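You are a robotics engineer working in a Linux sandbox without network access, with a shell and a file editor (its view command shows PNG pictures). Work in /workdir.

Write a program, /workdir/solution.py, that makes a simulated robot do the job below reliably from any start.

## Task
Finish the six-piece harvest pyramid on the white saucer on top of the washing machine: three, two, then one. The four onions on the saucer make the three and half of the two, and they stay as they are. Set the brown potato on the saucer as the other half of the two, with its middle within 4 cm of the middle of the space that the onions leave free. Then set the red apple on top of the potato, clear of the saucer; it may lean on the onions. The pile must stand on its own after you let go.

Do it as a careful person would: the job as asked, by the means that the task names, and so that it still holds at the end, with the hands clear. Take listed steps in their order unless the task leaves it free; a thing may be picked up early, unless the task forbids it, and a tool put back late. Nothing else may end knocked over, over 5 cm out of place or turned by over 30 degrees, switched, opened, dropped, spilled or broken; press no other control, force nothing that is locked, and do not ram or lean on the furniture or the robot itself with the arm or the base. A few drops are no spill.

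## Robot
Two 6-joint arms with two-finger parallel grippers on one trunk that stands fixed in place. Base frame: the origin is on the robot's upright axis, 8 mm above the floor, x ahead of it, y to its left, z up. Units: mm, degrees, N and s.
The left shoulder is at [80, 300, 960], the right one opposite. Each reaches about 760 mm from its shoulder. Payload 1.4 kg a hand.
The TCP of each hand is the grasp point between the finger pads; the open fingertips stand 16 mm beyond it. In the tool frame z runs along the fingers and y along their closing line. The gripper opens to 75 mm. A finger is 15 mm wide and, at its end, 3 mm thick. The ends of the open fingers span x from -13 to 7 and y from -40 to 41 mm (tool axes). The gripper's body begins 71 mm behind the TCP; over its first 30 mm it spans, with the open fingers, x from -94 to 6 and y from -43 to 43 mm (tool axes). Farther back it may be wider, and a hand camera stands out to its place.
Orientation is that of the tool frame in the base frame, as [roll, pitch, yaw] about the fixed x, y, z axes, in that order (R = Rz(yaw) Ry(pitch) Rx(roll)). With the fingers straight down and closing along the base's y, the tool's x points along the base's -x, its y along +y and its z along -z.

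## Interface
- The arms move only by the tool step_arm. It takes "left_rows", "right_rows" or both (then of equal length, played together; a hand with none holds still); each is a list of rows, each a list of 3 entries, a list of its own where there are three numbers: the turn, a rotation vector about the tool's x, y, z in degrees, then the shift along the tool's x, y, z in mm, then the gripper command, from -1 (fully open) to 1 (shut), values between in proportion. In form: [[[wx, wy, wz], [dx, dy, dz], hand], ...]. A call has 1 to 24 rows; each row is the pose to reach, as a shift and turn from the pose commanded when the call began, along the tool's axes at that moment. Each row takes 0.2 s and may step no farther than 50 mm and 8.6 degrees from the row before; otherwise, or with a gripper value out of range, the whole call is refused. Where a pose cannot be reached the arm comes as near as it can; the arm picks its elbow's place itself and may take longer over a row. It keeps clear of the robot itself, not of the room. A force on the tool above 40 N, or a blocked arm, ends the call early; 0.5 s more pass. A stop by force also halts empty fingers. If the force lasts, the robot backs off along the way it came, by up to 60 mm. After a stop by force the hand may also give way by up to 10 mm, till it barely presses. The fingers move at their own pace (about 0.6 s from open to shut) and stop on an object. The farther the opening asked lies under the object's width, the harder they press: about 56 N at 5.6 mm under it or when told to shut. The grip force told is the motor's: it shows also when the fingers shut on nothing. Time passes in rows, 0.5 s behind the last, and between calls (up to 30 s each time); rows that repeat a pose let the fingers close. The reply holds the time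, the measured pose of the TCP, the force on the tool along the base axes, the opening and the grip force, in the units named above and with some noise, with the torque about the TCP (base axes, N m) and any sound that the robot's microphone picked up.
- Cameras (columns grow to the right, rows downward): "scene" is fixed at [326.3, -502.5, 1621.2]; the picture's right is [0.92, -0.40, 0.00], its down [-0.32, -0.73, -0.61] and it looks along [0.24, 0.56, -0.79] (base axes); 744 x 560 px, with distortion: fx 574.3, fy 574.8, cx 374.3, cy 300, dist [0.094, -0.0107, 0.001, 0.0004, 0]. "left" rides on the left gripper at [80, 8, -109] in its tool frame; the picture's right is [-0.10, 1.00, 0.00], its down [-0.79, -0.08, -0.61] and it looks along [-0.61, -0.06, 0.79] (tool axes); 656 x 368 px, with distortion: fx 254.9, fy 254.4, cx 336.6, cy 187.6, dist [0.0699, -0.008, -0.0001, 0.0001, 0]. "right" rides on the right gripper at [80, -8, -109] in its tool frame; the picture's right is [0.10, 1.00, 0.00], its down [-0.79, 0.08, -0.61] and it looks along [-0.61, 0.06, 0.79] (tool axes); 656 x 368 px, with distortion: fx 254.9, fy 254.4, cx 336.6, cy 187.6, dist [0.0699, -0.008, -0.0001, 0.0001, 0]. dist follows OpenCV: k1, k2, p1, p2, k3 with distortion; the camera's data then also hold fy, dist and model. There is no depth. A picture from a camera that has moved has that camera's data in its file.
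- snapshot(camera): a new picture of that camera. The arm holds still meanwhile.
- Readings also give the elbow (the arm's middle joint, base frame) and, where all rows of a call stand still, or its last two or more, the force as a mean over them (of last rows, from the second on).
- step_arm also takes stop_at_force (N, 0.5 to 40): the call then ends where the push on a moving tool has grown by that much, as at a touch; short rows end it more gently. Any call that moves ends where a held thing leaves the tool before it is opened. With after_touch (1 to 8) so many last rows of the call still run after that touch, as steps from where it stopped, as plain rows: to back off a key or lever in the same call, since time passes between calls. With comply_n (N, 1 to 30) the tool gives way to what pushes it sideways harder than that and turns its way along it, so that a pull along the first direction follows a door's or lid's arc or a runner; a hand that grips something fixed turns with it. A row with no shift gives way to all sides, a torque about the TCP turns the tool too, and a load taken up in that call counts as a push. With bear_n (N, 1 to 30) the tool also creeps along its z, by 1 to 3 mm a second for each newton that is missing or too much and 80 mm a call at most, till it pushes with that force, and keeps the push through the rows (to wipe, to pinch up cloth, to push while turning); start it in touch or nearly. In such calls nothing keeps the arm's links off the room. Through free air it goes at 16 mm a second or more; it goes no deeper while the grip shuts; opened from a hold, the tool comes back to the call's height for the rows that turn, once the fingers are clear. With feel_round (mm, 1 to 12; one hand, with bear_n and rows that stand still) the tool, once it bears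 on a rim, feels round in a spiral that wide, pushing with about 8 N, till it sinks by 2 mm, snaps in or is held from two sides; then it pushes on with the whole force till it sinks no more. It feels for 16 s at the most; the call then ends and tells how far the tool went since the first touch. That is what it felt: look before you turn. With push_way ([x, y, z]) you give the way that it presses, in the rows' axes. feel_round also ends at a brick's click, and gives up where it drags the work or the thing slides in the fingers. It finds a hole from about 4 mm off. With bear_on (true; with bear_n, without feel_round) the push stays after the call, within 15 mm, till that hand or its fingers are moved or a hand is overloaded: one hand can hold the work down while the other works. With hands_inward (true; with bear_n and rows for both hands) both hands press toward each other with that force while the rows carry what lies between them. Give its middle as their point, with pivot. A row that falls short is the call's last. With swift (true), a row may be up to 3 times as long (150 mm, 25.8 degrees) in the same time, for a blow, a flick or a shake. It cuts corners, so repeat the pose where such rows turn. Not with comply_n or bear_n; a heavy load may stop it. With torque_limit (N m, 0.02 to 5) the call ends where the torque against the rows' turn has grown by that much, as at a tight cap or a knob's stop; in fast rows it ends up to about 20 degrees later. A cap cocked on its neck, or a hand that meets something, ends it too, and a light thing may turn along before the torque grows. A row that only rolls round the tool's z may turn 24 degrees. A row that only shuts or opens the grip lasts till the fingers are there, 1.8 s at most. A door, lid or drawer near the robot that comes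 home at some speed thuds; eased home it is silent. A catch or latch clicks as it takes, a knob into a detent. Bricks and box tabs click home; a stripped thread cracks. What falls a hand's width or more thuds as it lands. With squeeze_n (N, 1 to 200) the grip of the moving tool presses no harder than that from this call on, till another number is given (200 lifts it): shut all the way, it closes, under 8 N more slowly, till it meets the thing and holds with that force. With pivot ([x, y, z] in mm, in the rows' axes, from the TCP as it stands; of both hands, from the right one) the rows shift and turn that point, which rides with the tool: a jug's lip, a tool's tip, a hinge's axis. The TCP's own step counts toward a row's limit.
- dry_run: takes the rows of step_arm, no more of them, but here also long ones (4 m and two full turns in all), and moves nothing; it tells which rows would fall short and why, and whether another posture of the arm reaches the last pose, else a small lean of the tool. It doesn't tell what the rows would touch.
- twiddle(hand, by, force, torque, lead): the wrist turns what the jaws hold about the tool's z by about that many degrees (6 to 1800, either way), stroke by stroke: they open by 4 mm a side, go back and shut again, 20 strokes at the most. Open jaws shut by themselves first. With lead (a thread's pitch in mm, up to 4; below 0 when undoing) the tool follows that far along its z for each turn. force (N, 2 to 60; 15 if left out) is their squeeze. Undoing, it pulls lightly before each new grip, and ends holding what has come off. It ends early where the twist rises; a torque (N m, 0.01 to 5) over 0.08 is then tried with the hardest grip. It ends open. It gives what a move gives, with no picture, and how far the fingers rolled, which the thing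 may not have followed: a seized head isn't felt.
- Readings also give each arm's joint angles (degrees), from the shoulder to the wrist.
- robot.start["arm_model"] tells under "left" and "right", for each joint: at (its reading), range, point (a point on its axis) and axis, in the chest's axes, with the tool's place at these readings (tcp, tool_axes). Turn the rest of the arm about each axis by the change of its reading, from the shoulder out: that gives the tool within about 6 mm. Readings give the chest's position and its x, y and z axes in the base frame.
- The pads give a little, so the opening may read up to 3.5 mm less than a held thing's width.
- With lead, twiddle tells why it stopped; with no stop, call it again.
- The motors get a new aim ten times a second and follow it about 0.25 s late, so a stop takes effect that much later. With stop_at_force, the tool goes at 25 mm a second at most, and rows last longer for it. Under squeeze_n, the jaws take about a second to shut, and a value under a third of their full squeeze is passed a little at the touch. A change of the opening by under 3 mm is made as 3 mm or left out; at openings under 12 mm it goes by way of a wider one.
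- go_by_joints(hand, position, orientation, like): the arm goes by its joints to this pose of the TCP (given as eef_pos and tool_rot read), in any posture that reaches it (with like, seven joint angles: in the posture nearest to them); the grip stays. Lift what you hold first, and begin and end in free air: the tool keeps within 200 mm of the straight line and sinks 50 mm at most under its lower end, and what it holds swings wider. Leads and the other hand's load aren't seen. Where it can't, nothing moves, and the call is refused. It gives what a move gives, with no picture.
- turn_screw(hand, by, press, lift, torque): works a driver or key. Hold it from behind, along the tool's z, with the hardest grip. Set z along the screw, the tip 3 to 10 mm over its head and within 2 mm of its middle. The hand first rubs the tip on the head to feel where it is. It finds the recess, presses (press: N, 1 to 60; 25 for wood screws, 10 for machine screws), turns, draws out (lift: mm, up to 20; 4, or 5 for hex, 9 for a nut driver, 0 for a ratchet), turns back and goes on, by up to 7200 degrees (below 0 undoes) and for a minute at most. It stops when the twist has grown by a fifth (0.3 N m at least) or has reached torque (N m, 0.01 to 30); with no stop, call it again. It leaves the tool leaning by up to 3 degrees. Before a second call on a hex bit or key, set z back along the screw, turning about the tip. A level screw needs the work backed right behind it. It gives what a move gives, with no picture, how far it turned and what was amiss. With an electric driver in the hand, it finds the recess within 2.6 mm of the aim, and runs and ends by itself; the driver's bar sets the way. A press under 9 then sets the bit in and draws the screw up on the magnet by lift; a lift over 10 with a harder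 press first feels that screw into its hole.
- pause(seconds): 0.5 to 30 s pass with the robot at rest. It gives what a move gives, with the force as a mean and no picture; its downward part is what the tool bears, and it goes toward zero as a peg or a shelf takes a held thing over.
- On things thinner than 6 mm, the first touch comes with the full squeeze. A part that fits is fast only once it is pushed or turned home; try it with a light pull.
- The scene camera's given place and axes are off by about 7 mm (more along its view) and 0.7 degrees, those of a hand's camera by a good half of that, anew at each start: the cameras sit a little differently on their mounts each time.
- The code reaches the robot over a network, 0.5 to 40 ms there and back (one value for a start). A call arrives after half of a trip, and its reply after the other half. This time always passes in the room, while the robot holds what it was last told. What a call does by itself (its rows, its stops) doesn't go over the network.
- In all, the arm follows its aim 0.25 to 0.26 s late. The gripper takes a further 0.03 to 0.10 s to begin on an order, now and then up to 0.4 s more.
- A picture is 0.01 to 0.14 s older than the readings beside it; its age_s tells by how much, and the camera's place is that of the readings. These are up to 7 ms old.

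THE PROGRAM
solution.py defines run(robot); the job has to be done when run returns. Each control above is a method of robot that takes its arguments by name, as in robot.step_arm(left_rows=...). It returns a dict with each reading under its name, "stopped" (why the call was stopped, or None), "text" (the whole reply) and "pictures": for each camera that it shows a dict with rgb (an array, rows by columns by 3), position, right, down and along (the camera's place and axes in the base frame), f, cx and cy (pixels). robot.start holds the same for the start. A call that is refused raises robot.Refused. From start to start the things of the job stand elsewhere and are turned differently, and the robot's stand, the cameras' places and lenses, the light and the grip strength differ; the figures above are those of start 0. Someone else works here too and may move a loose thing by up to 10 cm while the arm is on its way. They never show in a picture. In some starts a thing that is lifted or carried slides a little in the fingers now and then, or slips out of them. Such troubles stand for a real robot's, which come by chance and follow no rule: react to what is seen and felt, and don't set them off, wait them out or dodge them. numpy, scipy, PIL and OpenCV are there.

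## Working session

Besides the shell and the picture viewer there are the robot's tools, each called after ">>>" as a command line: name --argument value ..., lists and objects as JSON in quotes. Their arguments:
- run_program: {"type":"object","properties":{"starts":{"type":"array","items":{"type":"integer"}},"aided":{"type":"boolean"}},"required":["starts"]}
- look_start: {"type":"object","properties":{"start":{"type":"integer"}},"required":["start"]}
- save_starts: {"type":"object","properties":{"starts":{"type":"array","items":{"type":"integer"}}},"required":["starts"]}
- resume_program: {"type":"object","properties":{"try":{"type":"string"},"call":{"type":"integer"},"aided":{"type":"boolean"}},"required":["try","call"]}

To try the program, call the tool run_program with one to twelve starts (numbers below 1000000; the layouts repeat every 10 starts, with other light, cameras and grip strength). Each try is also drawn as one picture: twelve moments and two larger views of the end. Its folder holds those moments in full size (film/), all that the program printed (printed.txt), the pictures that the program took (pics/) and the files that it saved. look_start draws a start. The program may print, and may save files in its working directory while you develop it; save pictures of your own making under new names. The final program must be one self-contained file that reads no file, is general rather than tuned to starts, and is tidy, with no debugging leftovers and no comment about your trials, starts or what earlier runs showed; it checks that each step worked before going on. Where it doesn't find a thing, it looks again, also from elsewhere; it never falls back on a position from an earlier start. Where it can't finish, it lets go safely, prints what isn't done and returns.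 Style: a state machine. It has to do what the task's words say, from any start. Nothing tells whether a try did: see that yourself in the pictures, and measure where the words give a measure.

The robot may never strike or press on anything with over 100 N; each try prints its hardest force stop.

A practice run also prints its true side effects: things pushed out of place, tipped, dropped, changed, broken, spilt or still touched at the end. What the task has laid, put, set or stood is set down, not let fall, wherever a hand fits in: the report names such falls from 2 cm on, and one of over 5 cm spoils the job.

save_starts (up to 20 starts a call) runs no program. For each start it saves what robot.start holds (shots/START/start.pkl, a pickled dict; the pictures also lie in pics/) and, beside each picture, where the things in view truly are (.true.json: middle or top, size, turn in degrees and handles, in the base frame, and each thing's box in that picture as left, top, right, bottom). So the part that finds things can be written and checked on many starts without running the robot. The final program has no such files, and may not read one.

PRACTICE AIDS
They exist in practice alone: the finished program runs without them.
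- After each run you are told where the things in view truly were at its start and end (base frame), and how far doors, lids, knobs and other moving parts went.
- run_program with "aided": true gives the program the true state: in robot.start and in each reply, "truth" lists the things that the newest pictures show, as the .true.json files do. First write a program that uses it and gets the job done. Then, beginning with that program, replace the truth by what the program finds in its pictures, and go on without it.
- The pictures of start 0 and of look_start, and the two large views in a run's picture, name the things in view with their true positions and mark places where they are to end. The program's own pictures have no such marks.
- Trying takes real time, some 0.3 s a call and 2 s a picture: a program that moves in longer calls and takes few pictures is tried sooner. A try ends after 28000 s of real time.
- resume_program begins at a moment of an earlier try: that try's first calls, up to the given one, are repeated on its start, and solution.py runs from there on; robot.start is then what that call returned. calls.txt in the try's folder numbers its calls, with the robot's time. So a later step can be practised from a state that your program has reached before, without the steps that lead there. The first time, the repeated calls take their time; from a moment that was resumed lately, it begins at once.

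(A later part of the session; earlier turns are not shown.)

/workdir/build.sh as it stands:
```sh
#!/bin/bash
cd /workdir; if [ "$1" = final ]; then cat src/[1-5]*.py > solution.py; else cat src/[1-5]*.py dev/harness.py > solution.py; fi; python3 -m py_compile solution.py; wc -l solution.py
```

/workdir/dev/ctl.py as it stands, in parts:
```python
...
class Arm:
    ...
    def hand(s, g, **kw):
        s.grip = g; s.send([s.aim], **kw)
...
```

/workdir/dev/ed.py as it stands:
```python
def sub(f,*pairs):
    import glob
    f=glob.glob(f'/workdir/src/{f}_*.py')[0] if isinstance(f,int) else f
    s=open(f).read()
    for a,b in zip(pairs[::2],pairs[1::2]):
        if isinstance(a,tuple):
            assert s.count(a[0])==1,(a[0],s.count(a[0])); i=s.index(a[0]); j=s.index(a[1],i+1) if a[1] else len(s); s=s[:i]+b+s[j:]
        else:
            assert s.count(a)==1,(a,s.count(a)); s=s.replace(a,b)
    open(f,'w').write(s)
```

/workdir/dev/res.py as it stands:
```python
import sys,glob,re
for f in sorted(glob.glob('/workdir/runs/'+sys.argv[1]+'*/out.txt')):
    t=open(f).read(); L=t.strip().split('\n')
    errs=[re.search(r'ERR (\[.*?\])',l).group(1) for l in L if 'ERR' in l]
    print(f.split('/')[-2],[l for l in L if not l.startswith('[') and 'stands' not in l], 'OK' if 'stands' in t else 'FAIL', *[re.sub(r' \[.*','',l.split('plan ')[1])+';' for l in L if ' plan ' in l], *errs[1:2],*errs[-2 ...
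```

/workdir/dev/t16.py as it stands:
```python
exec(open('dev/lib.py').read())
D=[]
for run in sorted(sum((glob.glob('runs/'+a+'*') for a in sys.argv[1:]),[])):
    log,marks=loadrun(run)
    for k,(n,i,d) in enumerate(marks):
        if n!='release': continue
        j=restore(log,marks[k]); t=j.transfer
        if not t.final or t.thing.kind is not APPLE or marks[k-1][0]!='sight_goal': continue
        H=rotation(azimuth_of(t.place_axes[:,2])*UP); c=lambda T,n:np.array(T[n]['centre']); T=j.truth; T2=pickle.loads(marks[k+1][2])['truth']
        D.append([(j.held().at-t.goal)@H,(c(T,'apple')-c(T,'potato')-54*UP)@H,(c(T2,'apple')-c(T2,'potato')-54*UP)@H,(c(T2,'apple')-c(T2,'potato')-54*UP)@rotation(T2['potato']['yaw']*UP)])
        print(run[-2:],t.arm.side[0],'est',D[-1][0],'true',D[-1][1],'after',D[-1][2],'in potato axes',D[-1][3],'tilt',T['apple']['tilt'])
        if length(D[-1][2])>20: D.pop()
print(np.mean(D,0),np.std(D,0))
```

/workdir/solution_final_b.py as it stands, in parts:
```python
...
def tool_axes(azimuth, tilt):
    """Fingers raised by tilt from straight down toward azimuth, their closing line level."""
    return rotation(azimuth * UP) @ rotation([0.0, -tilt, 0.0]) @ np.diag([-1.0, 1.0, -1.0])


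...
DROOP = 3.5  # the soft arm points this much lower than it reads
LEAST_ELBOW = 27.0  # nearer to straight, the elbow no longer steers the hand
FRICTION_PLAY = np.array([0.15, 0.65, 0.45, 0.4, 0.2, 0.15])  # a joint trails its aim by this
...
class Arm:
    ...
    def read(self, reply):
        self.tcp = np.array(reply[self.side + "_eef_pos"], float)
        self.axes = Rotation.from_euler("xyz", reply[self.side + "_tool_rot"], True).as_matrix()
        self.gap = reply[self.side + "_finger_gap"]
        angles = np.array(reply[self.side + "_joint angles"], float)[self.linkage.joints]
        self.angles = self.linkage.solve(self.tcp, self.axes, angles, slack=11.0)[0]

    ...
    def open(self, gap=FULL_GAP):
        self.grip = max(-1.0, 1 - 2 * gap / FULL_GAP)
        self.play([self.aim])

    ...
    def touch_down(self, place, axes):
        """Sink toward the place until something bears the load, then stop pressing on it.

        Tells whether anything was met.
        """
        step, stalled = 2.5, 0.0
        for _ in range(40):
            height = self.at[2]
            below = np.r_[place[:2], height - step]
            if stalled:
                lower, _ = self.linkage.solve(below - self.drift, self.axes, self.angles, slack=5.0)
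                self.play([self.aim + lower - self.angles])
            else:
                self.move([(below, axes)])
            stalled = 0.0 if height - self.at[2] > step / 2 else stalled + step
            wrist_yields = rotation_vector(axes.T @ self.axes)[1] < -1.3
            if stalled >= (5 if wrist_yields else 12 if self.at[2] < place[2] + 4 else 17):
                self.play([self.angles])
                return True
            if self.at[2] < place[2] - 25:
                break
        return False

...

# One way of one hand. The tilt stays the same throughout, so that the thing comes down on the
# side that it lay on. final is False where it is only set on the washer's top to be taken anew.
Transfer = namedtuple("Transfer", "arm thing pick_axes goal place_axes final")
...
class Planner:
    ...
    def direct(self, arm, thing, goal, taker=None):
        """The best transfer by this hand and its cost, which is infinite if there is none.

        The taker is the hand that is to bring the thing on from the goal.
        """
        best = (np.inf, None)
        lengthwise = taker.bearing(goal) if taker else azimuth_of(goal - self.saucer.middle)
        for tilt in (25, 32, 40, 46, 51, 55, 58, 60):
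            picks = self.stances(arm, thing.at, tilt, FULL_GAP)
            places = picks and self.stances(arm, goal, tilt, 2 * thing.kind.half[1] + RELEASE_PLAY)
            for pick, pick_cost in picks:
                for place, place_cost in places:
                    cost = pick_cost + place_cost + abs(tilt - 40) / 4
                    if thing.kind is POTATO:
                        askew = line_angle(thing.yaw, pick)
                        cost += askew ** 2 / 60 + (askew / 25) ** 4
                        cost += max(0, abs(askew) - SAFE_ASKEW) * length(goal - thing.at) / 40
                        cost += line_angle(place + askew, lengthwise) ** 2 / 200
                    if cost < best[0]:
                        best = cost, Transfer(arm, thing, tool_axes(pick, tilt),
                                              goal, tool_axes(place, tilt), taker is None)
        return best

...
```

```bash
cd /workdir && python3 - <<'E'
exec(open('dev/ed.py').read())
sub(3,'LEAST_ELBOW = 27.0','WRIST_YIELD = 1.3  # the soft wrist tips up by this much as its load comes to rest\nLEAST_ELBOW = 27.0',
 '[1] < -1.3','[1] < -WRIST_YIELD')
sub(4,'''                        best = cost, Transfer(arm, thing, tool_axes(pick, tilt),
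                                              goal, tool_axes(place, tilt), taker is None)''',
'''                        best = cost, Transfer(arm, thing, tool_axes(pick, tilt), goal,
                                              tool_axes(place, tilt - WRIST_YIELD), taker is None)''',
'''# One way of one hand. The tilt stays the same throughout, so that the thing comes down on the
# side that it lay on. final is False where it is only set on the washer's top to be taken anew.''',
'''# One way of one hand. Once the wrist has yielded, the tilt is the same as at the pick, so that
# the thing lies flat on the side that it lay on and does not rock when it is let go.
# final is False where it is only set on the washer's top to be taken anew.''')
E
diff -r src src_028; awk 'length>100' src/*.py; ./build.sh
```

```text
diff -r src/3_arm.py src_028/3_arm.py
7d6
< WRIST_YIELD = 1.3  # the soft wrist tips up by this much as its load comes to rest
171c170
<             wrist_yields = rotation_vector(axes.T @ self.axes)[1] < -WRIST_YIELD
---
>             wrist_yields = rotation_vector(axes.T @ self.axes)[1] < -1.3
diff -r src/4_plan.py src_028/4_plan.py
3,5c3,4
< # One way of one hand. Once the wrist has yielded, the tilt is the same as at the pick, so that
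< # the thing lies flat on the side that it lay on and does not rock when it is let go.
< # final is False where it is only set on the washer's top to be taken anew.
---
> # One way of one hand. The tilt stays the same throughout, so that the thing comes down on the
> # side that it lay on. final is False where it is only set on the washer's top to be taken anew.
74,75c73,74
<                         best = cost, Transfer(arm, thing, tool_axes(pick, tilt), goal,
<                                               tool_axes(place, tilt - WRIST_YIELD), taker is None)
---
>                         best = cost, Transfer(arm, thing, tool_axes(pick, tilt),
>                                               goal, tool_axes(place, tilt), taker is None)
1096 solution.py
```

>>> run_program --starts '[908275,471260,553901,318442,662013,240884,790156,185337,604728,937509]' --aided true

```text
start 908275: the program ran to its end; ended at 98 s after 87 calls; force stops 0; side effects: none; picture: runs/041_start908275/film.png
truly, at the start (base frame, mm): potato middle [651.0, 202.0, 880.0], turned 179.0 degrees; pot saucer middle [655.0, -25.0, 871.0], turned 2.0 degrees; apple middle [631.0, -276.0, 888.0], turned 29.0 degrees; washing machine power button middle [421.0, -291.0, 810.0], slid to -0.0 (shut 0.0, open 3.0); washing machine start button middle [421.0, -291.0, 764.0], slid to -0.0 (shut 0.0, open 3.0); detergent drawer middle [471.0, 155.0, 775.0], slid to 0.0 (shut 0.0, open 140.0); washing machine programme dial middle [402.0, -37.0, 785.0], turned to -0.0 degrees (shut 0.0, open 240.0); onion middle [622.0, -60.0, 912.0], turned 2.0 degrees; onion middle [674.0, -85.0, 912.0], turned 2.0 degrees; onion middle [671.0, 36.0, 912.0], turned 2.0 degrees;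 onion middle [677.0, -24.0, 912.0], turned 2.0 degrees; walnut middle [780.0, 143.0, 873.0], turned 2.0 degrees
truly, at the end (base frame, mm): potato middle [602.0, 12.0, 908.0], turned 152.0 degrees; pot saucer middle [655.0, -25.0, 871.0], turned 2.0 degrees; apple middle [601.0, 12.0, 962.0], turned 56.0 degrees; washing machine power button middle [421.0, -291.0, 810.0], slid to -0.0 (shut 0.0, open 3.0); washing machine start button middle [421.0, -291.0, 764.0], slid to -0.0 (shut 0.0, open 3.0); detergent drawer middle [471.0, 155.0, 775.0], slid to 0.0 (shut 0.0, open 140.0); washing machine programme dial middle [402.0, -37.0, 785.0], turned to -0.0 degrees (shut 0.0, open 240.0); onion middle [622.0, -60.0, 912.0], turned 2.0 degrees; onion middle [674.0, -85.0, 912.0], turned 2.0 degrees; onion middle [671.0, 36.0, 912.0], turned 2.0 degrees
truly, parts that move: washing machine power button slides from 0 (shut) to 3 (open) mm: -0 at the start, -0 to -0 on the way, -0 at the end; washing machine start button slides from 0 (shut) to 3 (open) mm: -0 at the start, -0 to -0 on the way, -0 at the end; detergent drawer slides from 0 (shut) to 140 (open) mm: 0 at the start, 0 to 0 on the way, 0 at the end; washing machine programme dial turns from 0 (shut) to 240 (open) degrees: -0 at the start, -0 to -0 on the way, -0 at the end

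start 471260: the program ran to its end; ended at 117 s after 108 calls; force stops 0; side effects: none; picture: runs/041_start471260/film.png
truly, at the start (base frame, mm): potato middle [518.0, 221.0, 872.0], turned -22.0 degrees; pot saucer middle [688.0, 53.0, 863.0], turned 1.0 degrees; apple middle [758.0, -180.0, 880.0], turned 121.0 degrees; washing machine power button middle [367.0, -215.0, 802.0], slid to -0.0 (shut 0.0, open 3.0); detergent drawer middle [418.0, 231.0, 767.0], slid to 0.0 (shut 0.0, open 140.0); washing machine start button middle [367.0, -215.0, 756.0], slid to -0.0 (shut 0.0, open 3.0); washing machine programme dial middle [349.0, 39.0, 777.0], turned to -0.0 degrees (shut 0.0, open 240.0); onion middle [704.0, 114.0, 904.0], turned 1.0 degrees; onion middle [655.0, 18.0, 904.0], turned 1.0 degrees; onion middle [710.0, 54.0, 904.0], turned 1.0 degrees; walnut middle [814.0, 221.0, 864.0], turned 1.0 degrees; onion middle [707.0, -8.0, 904.0], turned 1.0 degrees
truly, at the end (base frame, mm): potato middle [634.0, 91.0, 900.0], turned -38.0 degrees; pot saucer middle [688.0, 53.0, 863.0], turned 1.0 degrees; apple middle [634.0, 85.0, 954.0], turned 147.0 degrees; washing machine power button middle [367.0, -215.0, 802.0], slid to -0.0 (shut 0.0, open 3.0); detergent drawer middle [418.0, 231.0, 767.0], slid to 0.0 (shut 0.0, open 140.0); washing machine start button middle [367.0, -215.0, 756.0], slid to -0.0 (shut 0.0, open 3.0); onion middle [705.0, 114.0, 904.0], turned 1.0 degrees; onion middle [655.0, 18.0, 904.0], turned 1.0 degrees
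truly, parts that move: washing machine power button slides from 0 (shut) to 3 (open) mm: -0 at the start, -0 to -0 on the way, -0 at the end; detergent drawer slides from 0 (shut) to 140 (open) mm: 0 at the start, 0 to 0 on the way, 0 at the end; washing machine start button slides from 0 (shut) to 3 (open) mm: -0 at the start, -0 to -0 on the way, -0 at the end; washing machine programme dial turns from 0 (shut) to 240 (open) degrees: -0 at the start, -0 to -0 on the way, -0 at the end

start 553901: the program ran to its end; ended at 141 s after 124 calls; force stops 0; side effects: none; picture: runs/041_start553901/film.png
truly, at the start (base frame, mm): potato middle [586.0, 294.0, 873.0], turned -26.0 degrees; pot saucer middle [729.0, 70.0, 864.0], turned 5.0 degrees; apple middle [667.0, -155.0, 881.0], turned -34.0 degrees; washing machine power button middle [468.0, -213.0, 803.0], slid to -0.0 (shut 0.0, open 3.0); detergent drawer middle [492.0, 236.0, 768.0], slid to 0.0 (shut 0.0, open 140.0); washing machine start button middle [468.0, -213.0, 757.0], slid to -0.0 (shut 0.0, open 3.0); washing machine programme dial middle [435.0, 41.0, 778.0], turned to -0.0 degrees (shut 0.0, open 240.0); onion middle [742.0, 133.0, 905.0], turned 5.0 degrees; onion middle [698.0, 34.0, 905.0], turned 5.0 degrees; onion middle [751.0, 72.0, 905.0], turned 5.0 degrees; walnut middle [845.0, 246.0, 866.0], turned 5.0 degrees
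truly, at the end (base frame, mm): potato middle [676.0, 102.0, 901.0], turned -34.0 degrees; pot saucer middle [729.0, 70.0, 864.0], turned 5.0 degrees; apple middle [679.0, 101.0, 955.0], turned -5.0 degrees; washing machine power button middle [468.0, -213.0, 803.0], slid to -0.0 (shut 0.0, open 3.0); detergent drawer middle [492.0, 236.0, 768.0], slid to 0.0 (shut 0.0, open 140.0); washing machine start button middle [468.0, -213.0, 757.0], slid to -0.0 (shut 0.0, open 3.0); washing machine programme dial middle [435.0, 41.0, 778.0], turned to -0.0 degrees (shut 0.0, open 240.0)
truly, parts that move: washing machine power button slides from 0 (shut) to 3 (open) mm: -0 at the start, -0 to -0 on the way, -0 at the end; detergent drawer slides from 0 (shut) to 140 (open) mm: 0 at the start, 0 to 0 on the way, 0 at the end; washing machine start button slides from 0 (shut) to 3 (open) mm: -0 at the start, -0 to -0 on the way, -0 at the end; washing machine programme dial turns from 0 (shut) to 240 (open) degrees: -0 at the start, -0 to -0 on the way, -0 at the end

start 318442: the program ran to its end; ended at 98 s after 91 calls; force stops 0; side effects: none; picture: runs/041_start318442/film.png
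truly, at the start (base frame, mm): potato middle [654.0, 238.0, 882.0], turned -75.0 degrees; pot saucer middle [615.0, -2.0, 873.0], turned 6.0 degrees; apple middle [694.0, -234.0, 890.0], turned 1.0 degrees; detergent drawer middle [306.0, 150.0, 777.0], slid to 0.0 (shut 0.0, open 140.0); onion middle [584.0, -40.0, 914.0], turned 6.0 degrees; onion middle [626.0, 60.0, 914.0], turned 6.0 degrees; onion middle [639.0, -61.0, 914.0], turned 6.0 degrees; walnut middle [726.0, 176.0, 875.0], turned 6.0 degrees; onion middle [636.0, 0.0, 914.0], turned 6.0 degrees
truly, at the end (base frame, mm): potato middle [564.0, 34.0, 910.0], turned -41.0 degrees; pot saucer middle [615.0, -2.0, 873.0], turned 6.0 degrees; apple middle [561.0, 31.0, 964.0], turned 28.0 degrees; detergent drawer middle [306.0, 150.0, 777.0], slid to 0.0 (shut 0.0, open 140.0); onion middle [584.0, -40.0, 914.0], turned 6.0 degrees; onion middle [626.0, 60.0, 914.0], turned 6.0 degrees; onion middle [639.0, -61.0, 914.0], turned 6.0 degrees; onion middle [636.0, 0.0, 914.0], turned 6.0 degrees
truly, parts that move: detergent drawer slides from 0 (shut) to 140 (open) mm: 0 at the start, 0 to 0 on the way, 0 at the end; washing machine programme dial turns from 0 (shut) to 240 (open) degrees: -0 at the start, -0 to -0 on the way, -0 at the end; washer water tap turns from 0 (shut) to 90 (open) degrees: 90 at the start, 90 to 90 on the way, 90 at the end

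start 662013: the program ran to its end; ended at 91 s after 86 calls; force stops 0; side effects: none; picture: runs/041_start662013/film.png
truly, at the start (base frame, mm): potato middle [513.0, 184.0, 864.0], turned -48.0 degrees; pot saucer middle [527.0, 32.0, 855.0], turned 3.0 degrees; apple middle [542.0, -165.0, 872.0], turned 4.0 degrees; washing machine power button middle [401.0, -236.0, 794.0], slid to -0.0 (shut 0.0, open 3.0); washing machine start button middle [401.0, -236.0, 748.0], slid to -0.0 (shut 0.0, open 3.0); detergent drawer middle [438.0, 212.0, 759.0], slid to 0.0 (shut 0.0, open 140.0); onion middle [542.0, 94.0, 896.0], turned 3.0 degrees; walnut middle [648.0, 204.0, 857.0], turned 3.0 degrees; washing machine programme dial middle [375.0, 18.0, 769.0], turned to -0.0 degrees (shut 0.0, open 240.0); onion middle [549.0, 33.0, 896.0], turned 3.0 degrees; onion middle [549.0, -28.0, 896.0], turned 3.0 degrees; onion middle [495.0, -4.0, 896.0], turned 3.0 degrees
truly, at the end (base frame, mm): potato middle [478.0, 70.0, 892.0], turned -24.0 degrees; pot saucer middle [527.0, 32.0, 855.0], turned 3.0 degrees; apple middle [475.0, 71.0, 946.0], turned 27.0 degrees; washing machine power button middle [401.0, -236.0, 794.0], slid to -0.0 (shut 0.0, open 3.0); onion middle [542.0, 94.0, 896.0], turned 3.0 degrees; onion middle [495.0, -4.0, 896.0], turned 3.0 degrees; detergent drawer middle [438.0, 212.0, 759.0], slid to 0.0 (shut 0.0, open 140.0); onion middle [549.0, -28.0, 896.0], turned 3.0 degrees; onion middle [549.0, 33.0, 896.0], turned 3.0 degrees; walnut middle [648.0, 204.0, 857.0], turned 3.0 degrees
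truly, parts that move: washing machine power button slides from 0 (shut) to 3 (open) mm: -0 at the start, -0 to -0 on the way, -0 at the end; washing machine start button slides from 0 (shut) to 3 (open) mm: -0 at the start, -0 to -0 on the way, -0 at the end; detergent drawer slides from 0 (shut) to 140 (open) mm: 0 at the start, 0 to 0 on the way, 0 at the end; washing machine programme dial turns from 0 (shut) to 240 (open) degrees: -0 at the start, -0 to -0 on the way, -0 at the end

start 240884: the program ran to its end; ended at 143 s after 123 calls; force stops 0; side effects: none; picture: runs/041_start240884/film.png
truly, at the start (base frame, mm): potato middle [631.0, 272.0, 879.0], turned 45.0 degrees; pot saucer middle [660.0, 74.0, 870.0], turned 6.0 degrees; apple middle [751.0, -129.0, 887.0], turned 103.0 degrees; washing machine power button middle [457.0, -209.0, 809.0], slid to -0.0 (shut 0.0, open 3.0); detergent drawer middle [471.0, 240.0, 774.0], slid to 0.0 (shut 0.0, open 140.0); washing machine start button middle [457.0, -209.0, 763.0], slid to -0.0 (shut 0.0, open 3.0); washing machine programme dial middle [418.0, 44.0, 784.0], turned to -0.0 degrees (shut 0.0, open 240.0); onion middle [672.0, 137.0, 911.0], turned 6.0 degrees; onion middle [630.0, 37.0, 911.0], turned 6.0 degrees; onion middle [682.0, 77.0, 911.0], turned 6.0 degrees; walnut middle [772.0, 252.0, 872.0], turned 6.0 degrees; onion middle [685.0, 16.0, 911.0], turned 6.0 degrees
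truly, at the end (base frame, mm): potato middle [607.0, 109.0, 907.0], turned -5.0 degrees; pot saucer middle [660.0, 74.0, 870.0], turned 6.0 degrees; apple middle [600.0, 109.0, 961.0], turned 127.0 degrees; washing machine power button middle [457.0, -209.0, 809.0], slid to -0.0 (shut 0.0, open 3.0); detergent drawer middle [471.0, 240.0, 774.0], slid to 0.0 (shut 0.0, open 140.0); washing machine start button middle [457.0, -209.0, 763.0], slid to -0.0 (shut 0.0, open 3.0); washing machine programme dial middle [418.0, 44.0, 784.0], turned to -0.0 degrees (shut 0.0, open 240.0); onion middle [672.0, 137.0, 911.0], turned 6.0 degrees; onion middle [630.0, 37.0, 911.0], turned 6.0 degrees; onion middle [682.0, 77.0, 911.0], turned 6.0 degrees
truly, parts that move: washing machine power button slides from 0 (shut) to 3 (open) mm: -0 at the start, -0 to -0 on the way, -0 at the end; detergent drawer slides from 0 (shut) to 140 (open) mm: 0 at the start, 0 to 0 on the way, 0 at the end; washing machine start button slides from 0 (shut) to 3 (open) mm: -0 at the start, -0 to -0 on the way, -0 at the end; washing machine programme dial turns from 0 (shut) to 240 (open) degrees: -0 at the start, -0 to -0 on the way, -0 at the end

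start 790156: the program ran to its end; ended at 92 s after 87 calls; force stops 0; side effects: none; picture: runs/041_start790156/film.png
truly, at the start (base frame, mm): potato middle [585.0, 197.0, 873.0], turned 12.0 degrees; pot saucer middle [522.0, -33.0, 864.0], turned -5.0 degrees; apple middle [417.0, -284.0, 881.0], turned 127.0 degrees; washing machine power button middle [358.0, -279.0, 803.0], slid to -0.0 (shut 0.0, open 3.0); washing machine start button middle [358.0, -279.0, 757.0], slid to -0.0 (shut 0.0, open 3.0); detergent drawer middle [461.0, 158.0, 768.0], slid to 0.0 (shut 0.0, open 140.0); onion middle [484.0, -64.0, 905.0], turned -5.0 degrees; washing machine programme dial middle [370.0, -24.0, 778.0], turned to -0.0 degrees (shut 0.0, open 240.0); onion middle [534.0, -96.0, 905.0], turned -5.0 degrees; onion middle [545.0, 26.0, 905.0], turned -5.0 degrees; walnut middle [666.0, 119.0, 866.0], turned -5.0 degrees; onion middle [543.0, -35.0, 905.0], turned -5.0 degrees
truly, at the end (base frame, mm): potato middle [477.0, 11.0, 901.0], turned -29.0 degrees; pot saucer middle [522.0, -33.0, 864.0], turned -5.0 degrees; apple middle [471.0, 7.0, 955.0], turned 156.0 degrees; washing machine power button middle [358.0, -279.0, 803.0], slid to -0.0 (shut 0.0, open 3.0); onion middle [485.0, -64.0, 905.0], turned -5.0 degrees; onion middle [534.0, -96.0, 905.0], turned -5.0 degrees; washing machine start button middle [358.0, -279.0, 757.0], slid to -0.0 (shut 0.0, open 3.0); onion middle [544.0, -35.0, 905.0], turned -5.0 degrees; detergent drawer middle [461.0, 158.0, 768.0], slid to 0.0 (shut 0.0, open 140.0); onion middle [545.0, 26.0, 905.0], turned -5.0 degrees; washing machine programme dial middle [370.0, -24.0, 778.0],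 turned to -0.0 degrees (shut 0.0, open 240.0); walnut middle [666.0, 119.0, 866.0], turned -5.0 degrees
truly, parts that move: washing machine power button slides from 0 (shut) to 3 (open) mm: -0 at the start, -0 to -0 on the way, -0 at the end; washing machine start button slides from 0 (shut) to 3 (open) mm: -0 at the start, -0 to -0 on the way, -0 at the end; detergent drawer slides from 0 (shut) to 140 (open) mm: 0 at the start, 0 to 0 on the way, 0 at the end; washing machine programme dial turns from 0 (shut) to 240 (open) degrees: -0 at the start, -0 to -0 on the way, -0 at the end

start 185337: the program ran to its end; ended at 129 s after 110 calls; force stops 0; side effects: none; picture: runs/041_start185337/film.png
truly, at the start (base frame, mm): potato middle [641.0, 107.0, 881.0], turned -118.0 degrees; pot saucer middle [546.0, -164.0, 872.0], turned -6.0 degrees; apple middle [642.0, -326.0, 889.0], turned 163.0 degrees; washing machine power button middle [348.0, -305.0, 811.0], slid to -0.0 (shut 0.0, open 3.0); washing machine start button middle [348.0, -305.0, 765.0], slid to -0.0 (shut 0.0, open 3.0); onion middle [508.0, -195.0, 913.0], turned -6.0 degrees; onion middle [557.0, -227.0, 913.0], turned -6.0 degrees; detergent drawer middle [455.0, 131.0, 775.0], slid to 0.0 (shut 0.0, open 140.0); onion middle [568.0, -167.0, 913.0], turned -6.0 degrees; onion middle [570.0, -106.0, 913.0], turned -6.0 degrees; washing machine programme dial middle [363.0, -50.0, 786.0], turned to -0.0 degrees (shut 0.0, open 240.0); walnut middle [692.0, -13.0, 873.0], turned -6.0 degrees
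truly, at the end (base frame, mm): potato middle [498.0, -123.0, 909.0], turned 146.0 degrees; pot saucer middle [546.0, -164.0, 872.0], turned -6.0 degrees; apple middle [498.0, -123.0, 963.0], turned -172.0 degrees; onion middle [508.0, -195.0, 913.0], turned -6.0 degrees; onion middle [557.0, -227.0, 913.0], turned -6.0 degrees; washing machine power button middle [348.0, -305.0, 811.0], slid to -0.0 (shut 0.0, open 3.0); onion middle [568.0, -167.0, 913.0], turned -6.0 degrees; washing machine start button middle [348.0, -305.0, 765.0], slid to -0.0 (shut 0.0, open 3.0); onion middle [570.0, -106.0, 913.0], turned -6.0 degrees; detergent drawer middle [455.0, 131.0, 775.0], slid to 0.0 (shut 0.0, open 140.0); washing machine programme dial middle [363.0, -50.0, 786.0], turned to -0.0 degrees (shut 0.0, open 240.0)
truly, parts that move: washing machine power button slides from 0 (shut) to 3 (open) mm: -0 at the start, -0 to -0 on the way, -0 at the end; washing machine start button slides from 0 (shut) to 3 (open) mm: -0 at the start, -0 to -0 on the way, -0 at the end; detergent drawer slides from 0 (shut) to 140 (open) mm: 0 at the start, 0 to 0 on the way, 0 at the end; washing machine programme dial turns from 0 (shut) to 240 (open) degrees: -0 at the start, -0 to -0 on the way, -0 at the end

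start 604728: the program ran to its end; ended at 138 s after 119 calls; force stops 0; side effects: none; picture: runs/041_start604728/film.png
truly, at the start (base frame, mm): potato middle [756.0, 345.0, 877.0], turned -10.0 degrees; pot saucer middle [736.0, 99.0, 868.0], turned 6.0 degrees; apple middle [729.0, -133.0, 885.0], turned 106.0 degrees; detergent drawer middle [436.0, 251.0, 772.0], slid to 0.0 (shut 0.0, open 140.0); washing machine power button middle [424.0, -198.0, 807.0], slid to -0.0 (shut 0.0, open 3.0); washing machine start button middle [424.0, -198.0, 761.0], slid to -0.0 (shut 0.0, open 3.0); washing machine programme dial middle [384.0, 55.0, 782.0], turned to -0.0 degrees (shut 0.0, open 240.0); onion middle [748.0, 162.0, 909.0], turned 6.0 degrees; onion middle [706.0, 62.0, 909.0], turned 6.0 degrees; onion middle [758.0, 102.0, 909.0], turned 6.0 degrees; onion middle [761.0, 41.0, 909.0], turned 6.0 degrees
truly, at the end (base frame, mm): potato middle [683.0, 136.0, 905.0], turned -36.0 degrees; pot saucer middle [736.0, 99.0, 868.0], turned 7.0 degrees; apple middle [686.0, 134.0, 959.0], turned 137.0 degrees; washing machine power button middle [424.0, -198.0, 807.0], slid to -0.0 (shut 0.0, open 3.0); detergent drawer middle [436.0, 251.0, 772.0], slid to 0.0 (shut 0.0, open 140.0); washing machine start button middle [424.0, -198.0, 761.0], slid to -0.0 (shut 0.0, open 3.0); washing machine programme dial middle [384.0, 55.0, 782.0], turned to -0.0 degrees (shut 0.0, open 240.0)
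truly, parts that move: detergent drawer slides from 0 (shut) to 140 (open) mm: 0 at the start, 0 to 0 on the way, 0 at the end; washing machine power button slides from 0 (shut) to 3 (open) mm: -0 at the start, -0 to -0 on the way, -0 at the end; washing machine start button slides from 0 (shut) to 3 (open) mm: -0 at the start, -0 to -0 on the way, -0 at the end; washing machine programme dial turns from 0 (shut) to 240 (open) degrees: -0 at the start, -0 to -0 on the way, -0 at the end; washer water tap turns from 0 (shut) to 90 (open) degrees: 90 at the start, 90 to 90 on the way, 90 at the end

start 937509: the program ran to its end; ended at 91 s after 83 calls; force stops 0; side effects: none; picture: runs/041_start937509/film.png
truly, at the start (base frame, mm): potato middle [453.0, 215.0, 874.0], turned -114.0 degrees; pot saucer middle [550.0, 43.0, 865.0], turned 1.0 degrees; apple middle [495.0, -128.0, 882.0], turned 157.0 degrees; washing machine power button middle [376.0, -307.0, 804.0], slid to -0.0 (shut 0.0, open 3.0); washing machine start button middle [376.0, -307.0, 758.0], slid to -0.0 (shut 0.0, open 3.0); detergent drawer middle [428.0, 139.0, 769.0], slid to 0.0 (shut 0.0, open 140.0); onion middle [567.0, 104.0, 906.0], turned 1.0 degrees; washing machine programme dial middle [359.0, -52.0, 779.0], turned to -0.0 degrees (shut 0.0, open 240.0); walnut middle [676.0, 211.0, 867.0], turned 1.0 degrees; onion middle [572.0, 44.0, 906.0], turned 1.0 degrees; onion middle [517.0, 8.0, 906.0], turned 1.0 degrees; onion middle [570.0, -17.0, 906.0], turned 1.0 degrees
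truly, at the end (base frame, mm): potato middle [499.0, 78.0, 902.0], turned 170.0 degrees; pot saucer middle [550.0, 43.0, 865.0], turned 1.0 degrees; apple middle [501.0, 76.0, 956.0], turned 175.0 degrees; washing machine power button middle [376.0, -307.0, 804.0], slid to -0.0 (shut 0.0, open 3.0); onion middle [567.0, 104.0, 906.0], turned 1.0 degrees; washing machine start button middle [376.0, -307.0, 758.0], slid to -0.0 (shut 0.0, open 3.0); detergent drawer middle [428.0, 139.0, 769.0], slid to 0.0 (shut 0.0, open 140.0); onion middle [517.0, 8.0, 906.0], turned 1.0 degrees; onion middle [572.0, 44.0, 906.0], turned 1.0 degrees; onion middle [570.0, -18.0, 906.0], turned 1.0 degrees; walnut middle [676.0, 211.0, 867.0], turned 1.0 degrees
truly, parts that move: washing machine power button slides from 0 (shut) to 3 (open) mm: -0 at the start, -0 to -0 on the way, -0 at the end; washing machine start button slides from 0 (shut) to 3 (open) mm: -0 at the start, -0 to -0 on the way, -0 at the end; detergent drawer slides from 0 (shut) to 140 (open) mm: 0 at the start, 0 to 0 on the way, 0 at the end; washing machine programme dial turns from 0 (shut) to 240 (open) degrees: -0 at the start, -0 to -0 on the way, -0 at the end
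```

```bash
cd /workdir && python3 dev/t22.py 041; python3 dev/t16.py 041; python3 dev/res.py 041 | cut -c1-330
```

```text
041 185337 r pickdev 0.1 lean [-0.4 -0.2] tilt 0 shut 0 move [0. 0.] trace 021111112110000
041 240884 l pickdev -0.8 lean [0.8 0.1] tilt 1 shut 0 move [0. 0.] trace 0322222222221111
041 318442 r pickdev 0.0 lean [-1.1 -0.3] tilt 1 shut 0 move [0. 0.] trace 0322223322211222011
041 471260 r pickdev -0.1 lean [ 0.5 -0.4] tilt 0 shut 0 move [ 0.8 -0.6] trace 041111111011112202101000111110010
041 553901 l pickdev -0.2 lean [-0.1  0.3] tilt 1 shut 0 move [ 0.3 -0.9] trace 02221222222111
041 604728 l pickdev -0.0 lean [-0.6 -0.4] tilt 1 shut 0 move [1.  0.3] trace 031111111211101
041 662013 r pickdev -0.9 lean [0.5 0.1] tilt 1 shut 0 move [-1.4 -0.1] trace 023333323332211
041 790156 r pickdev -0.3 lean [0.1 0. ] tilt 0 shut 0 move [0.6 0.8] trace 02222222222221100
041 908275 r pickdev 0.1 lean [0.  0.1] tilt 0 shut 0 move [0. 0.] trace 02221112211100
041 937509 r pickdev -0.1 lean [-0.  0.] tilt 1 shut 0 move [-1.4 -0.1] trace 02222122222211
{'name': 'apple', 'centre': [502.0, 77.0, 956.0], 'size': [68.0, 68.0, 62.0], 'yaw': 175.0, 'tilt': 1, 'foot_top_z': [925.0, 988.0]}
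[-0.  -0.1  0.6] [0.5 0.2 0.5]
[-0.   0.4  1. ] 0.3892424378039035
37 r est [ 0.   2.  -3.3] true [0. 0. 0.] after [0. 0. 0.] in potato axes [0. 0. 0.] tilt 0
84 l est [ 1.1  1.5 -5.2] true [-6.6 -2.2  0. ] after [-6.6 -2.2  0. ] in potato axes [-7.  -0.6  0. ] tilt 1
42 r est [-1.6  1.1 -4. ] true [-4.2 -0.9  0. ] after [-4.2 -0.9  0. ] in potato axes [-0.3 -4.2  0. ] tilt 1
60 r est [-0.8 -1.5 -2.5] true [-4.2 -4.4  0. ] after [-3.4 -5.   0. ] in potato axes [ 3.7 -4.7  0. ] tilt 0
01 l est [ 3.7  1.2 -0.3] true [2.8 1.  0. ] after [3.2 0.  0. ] in potato axes [3.  0.8 0. ] tilt 1
28 l est [ 3.6  1.8 -2.4] true [ 2.5 -1.3  0. ] after [ 3.5 -1.   0. ] in potato axes [3.6 0.1 0. ] tilt 1
13 r est [ 3.   0.6 -1.9] true [-0.8  2.1  0. ] after [-1.6  2.7  0. ] in potato axes [-3.1 -0.3  0. ] tilt 1
56 r est [-1.4 -0.  -2.1] true [-7.8 -0.5  0. ] after [-7.2  0.3  0. ] in potato axes [-3.3 -6.4  0. ] tilt 0
75 r est [-2.2  1.6 -3.2] true [-0.9  0.5  0. ] after [-0.9  0.5  0. ] in potato axes [0.9 0.5 0. ] tilt 0
09 r est [ 0.9 -0.1 -3.2] true [ 1.  -3.5  0. ] after [ 0.2 -2.8  0. ] in potato axes [-2.3  1.6  0. ] tilt 1
[[ 0.6  0.8 -2.8]
 [-1.8 -0.9  0. ]
 [-1.7 -0.8  0. ]
 [-0.5 -1.3  0. ]] [[2.1 1.  1.2]
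 [3.5 1.9 0. ]
 [3.5 2.  0. ]
 [3.3 2.6 0. ]]
041_start185337 [] OK left potato tilt 55 az 30 -> -34; left potato tilt 51 az -19 -> -37; right apple tilt 40 az -3 -> 22; [ 4.8  0.4 -1.9] [ 2.5  1.6 -1.6]
041_start240884 [] OK left potato tilt 46 az 38 -> -18; right apple tilt 60 az 15 -> 31; left apple tilt 46 az -35 -> -18; [ 2.2 -4.5 -1.5] [ 7.7 -0.1 -4.2]
041_start318442 [] OK left potato tilt 55 az -55 -> -21; right apple tilt 51 az 6 -> 33; [-0.7 -3.5  2.8] [ 3.8  4.8 -2.7]
041_start471260 ['Setback: a move ended early (the hand does not get to its place)'] OK left potato tilt 46 az -12 -> -30; right apple tilt 60 az 10 -> 34; [ 3.4 -0.8 -3.9] [ 2.2  4.8 -4.2]
041_start553901 [] OK left potato tilt 55 az -11 -> -19; right apple tilt 51 az 12 -> 30; left apple tilt 60 az -31 -> -19; [ 2.8 -0.9 -2.2] [ 1.9  0.2 -2.5]
041_start604728 [] OK left potato tilt 55 az 2 -> -25; right apple tilt 60 az 12 -> 31; left apple tilt 60 az -29 -> -17; [ 4.2 -4.7  1.4] [ 1.3  2.6 -2.5]
041_start662013 [] OK left potato tilt 40 az -48 -> -23; right apple tilt 40 az 16 -> 41; [ 0.  -6.4 -0.8] [ 3.8  0.4 -3.2]
041_start790156 [] OK left potato tilt 40 az 13 -> -35; right apple tilt 40 az 2 -> 36; [ 2.4 -3.9 -1.6] [ 6.   4.1 -2.8]
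041_start908275 [] OK left potato tilt 46 az -3 -> -29; right apple tilt 55 az 1 -> 29; [ 5.  -2.9  0.3] [ 0.8 -0.2 -2.2]
041_start937509 [] OK left potato tilt 40 az 52 -> -27; right apple tilt 46 az 22 -> 41; [ 3.8  1.1 -0.3] [-0.7  5.2 -2.7]
```

```bash
cd /workdir && cat dev/show.py; sed -n '60,90p' dev/lib.py; tail -n 14 runs/041_start240884/out.txt | cut -c1-220; tail -n 14 runs/041_start790156/out.txt | cut -c1-220
```

```text
# usage: show.py run:state:k[:fit indices] ...
exec(open('/workdir/dev/lib.py').read())
ims=[]; cache={}
for a in sys.argv[1:]:
    r,n,k,*w=a.split(':'); r=sorted(glob.glob(f'/workdir/runs/*_start{r}'))[-1]
    if r not in cache: cache={r:loadrun(r)}
    log,marks=cache[r]; j,res=replay(log,[m for m in marks if m[0].startswith(n)][int(k)])
    ims+=[tile(f,a[:7]+k+'.'+str(i)) for i,f in enumerate(FITS) if not w or str(i) in w[0].split(',')]
sheet(ims,5)
def replay(log,mark):
    j=restore(log,mark); j.robot=Follow(log,mark[1],j)
    for a in j.arms: a.robot=j.robot
    FITS.clear(); return j,getattr(j,mark[0])(*[10.]*(mark[0]=='sight_goal'))
[79 t98] release drift [-10.4  17.6   9.4] load [ 5.3 -0.9  3.4] gap 74.9 q3 121  TRUE p [-53.  35.  51.] y-5 t0 a [-129. -114.   31.] y110 t0
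[83 t101] survey 3 saucer [657.7  85.7 878.8] potato [-54.6  35.5  53.6] y168 apple [-127.3 -111.7   33.3] y0  TRUE p [-53.  35.  51.] y-5 t0 a [-129. -114.   31.] y110 t0 [-3.   0.8 -6. ] [ 8.2  0.  -3. ]
[83 t101] plan left apple tilt 46 az -35 -> -18 [603.1 121.2 958.3] True
[88 t110] approach drift [ 5.3 19.9 -9.7] load [ 5.3 -0.9  3.4] gap 74.9 q3 86  TRUE p [-53.  35.  51.] y-5 t0 a [-129. -114.   31.] y110 t0
[93 t114] grasp drift [ 5.3 19.9 -9.7] load [ 6.  -0.4  6.5] gap 65.5 q3 78  TRUE p [-53.  35.  51.] y-5 t0 a [-129. -115.   31.] y110 t0
[96 t119] carry drift [ 5.3 19.9 -9.7] load [ 6.  -0.4  6.5] gap 65.5 q3 69  TRUE p [-53.  35.  51.] y-5 t0 a [-89.  38. 135.] y126 t2
[100 t122]   sight True [-26.9   4.8  83.2] ERR [ 8.1  0.8 -3.8] drift [  6.6  15.1 -11.2] load [ 6.1 -0.3  6.6]
[103 t124]   sight True [-1.3 -2.1 64.8] ERR [ 7.7 -0.1 -4.2] drift [  5.8  14.2 -10.7] load [ 6.1 -0.4  6.6]
[113 t132]   touch True [ 0.4 -0.8 -3.4]
[115 t132]   sight True [ 1.5  1.1 48.8] ERR [ 8.5  1.1 -5.2] drift [  6.8  16.3 -12.5] load [ 6.1 -0.6  6.6]
[115 t132] lower drift [  6.8  16.3 -12.5] load [ 6.1 -0.6  6.6] gap 65.5 q3 67  TRUE p [-53.  35.  51.] y-5 t0 a [-60.  35. 105.] y127 t1
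[118 t137] release drift [  6.8  16.3 -12.5] load [ 6.1 -0.6  6.6] gap 74.9 q3 73  TRUE p [-53.  35.  51.] y-5 t0 a [-60.  35. 105.] y127 t0
[123 t143] survey 3 saucer [658.5  85.3 878.7] potato [-55.9  34.4  53. ] y170 apple [-60.1  36.8 105.6] y-0 nut [109.9 180.3  14.6] y0  TRUE p [-53.  35.  51.] y-5 t0 a [-60.  35. 105.] y127 t0 [-3.   0.8 -4.5] [ 8.2  0
The pyramid stands, and the hands are clear.
[42 t46] release drift [-0.2 -5.9 -5. ] load [ 2.4 -0.5  6.5] gap 75.0 q3 97  TRUE p [-47.  43.  51.] y-28 t0 a [-105. -251.   31.] y127 t0
[47 t52] survey 3 saucer [520.2 -36.9 876.3] apple [ -98.4 -252.    31.3] y-0 potato [-46.5  41.2  49.7] y138 nut [144.6 153.6  13.1] y-0  TRUE p [-47.  43.  51.] y-28 t0 a [-105. -251.   31.] y127 t0 [-2.2 -0.8  4.5] [-
[47 t52] plan right apple tilt 40 az 2 -> 36 [473.8   4.3 952. ] True
[52 t59] approach drift [ 5.7 -4.8  0.1] load [ 2.4 -0.5  6.5] gap 75.0 q3 136  TRUE p [-47.  43.  51.] y-28 t0 a [-105. -251.   31.] y127 t0
[56 t63] grasp drift [ 5.7 -4.8  0.1] load [ 2.3 -0.1  6. ] gap 65.9 q3 135  TRUE p [-47.  43.  51.] y-28 t0 a [-105. -252.   31.] y127 t0
[59 t68] carry drift [ 5.7 -4.8  0.1] load [ 2.3 -0.1  6. ] gap 64.3 q3 85  TRUE p [-47.  43.  51.] y-28 t0 a [-79.  23. 124.] y156 t2
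[63 t71]   sight True [-27.1 -18.   72. ] ERR [ 5.9  5.  -1. ] drift [ 3.  -3.9 -5.9] load [3.  0.4 6.3]
[66 t73]   sight True [-3.  -0.9 68.2] ERR [ 6.   4.1 -2.8] drift [ 2.7 -4.8 -6.9] load [3.2 0.5 6.3]
[77 t82]   touch True [ 0.8  1.1 -2.6]
[79 t82]   sight True [-1.1 -0.9 51.9] ERR [ 4.9  4.1 -2.1] drift [ 0.8 -7.  -6.6] load [3.1 0.7 6. ]
[79 t82] lower drift [ 0.8 -7.  -6.6] load [3.1 0.7 6. ] gap 64.2 q3 81  TRUE p [-45.  44.  51.] y-29 t0 a [-51.  39. 105.] y156 t0
[82 t87] release drift [ 0.8 -7.  -6.6] load [3.1 0.7 6. ] gap 75.0 q3 83  TRUE p [-45.  44.  51.] y-29 t0 a [-51.  40. 105.] y156 t0
[87 t92] survey 3 saucer [520.9 -37.3 876. ] potato [-44.9  38.2  49.8] y141 apple [-47.5  41.3 103.5] y-0  TRUE p [-45.  44.  51.] y-29 t0 a [-51.  40. 105.] y156 t0 [-2.2 -0.8  4.5] [-0.8 -5.2 -7.5]
The pyramid stands, and the hands are clear.
```

```bash
cd /workdir && python3 dev/show.py 240884:sight:-2 790156:sight:-2 471260:sight:-2 && python3 - <<'E'
import cv2; print(cv2.imread('/workdir/pics/a.png').shape)
E
```

```text
(960, 1200, 3)
```

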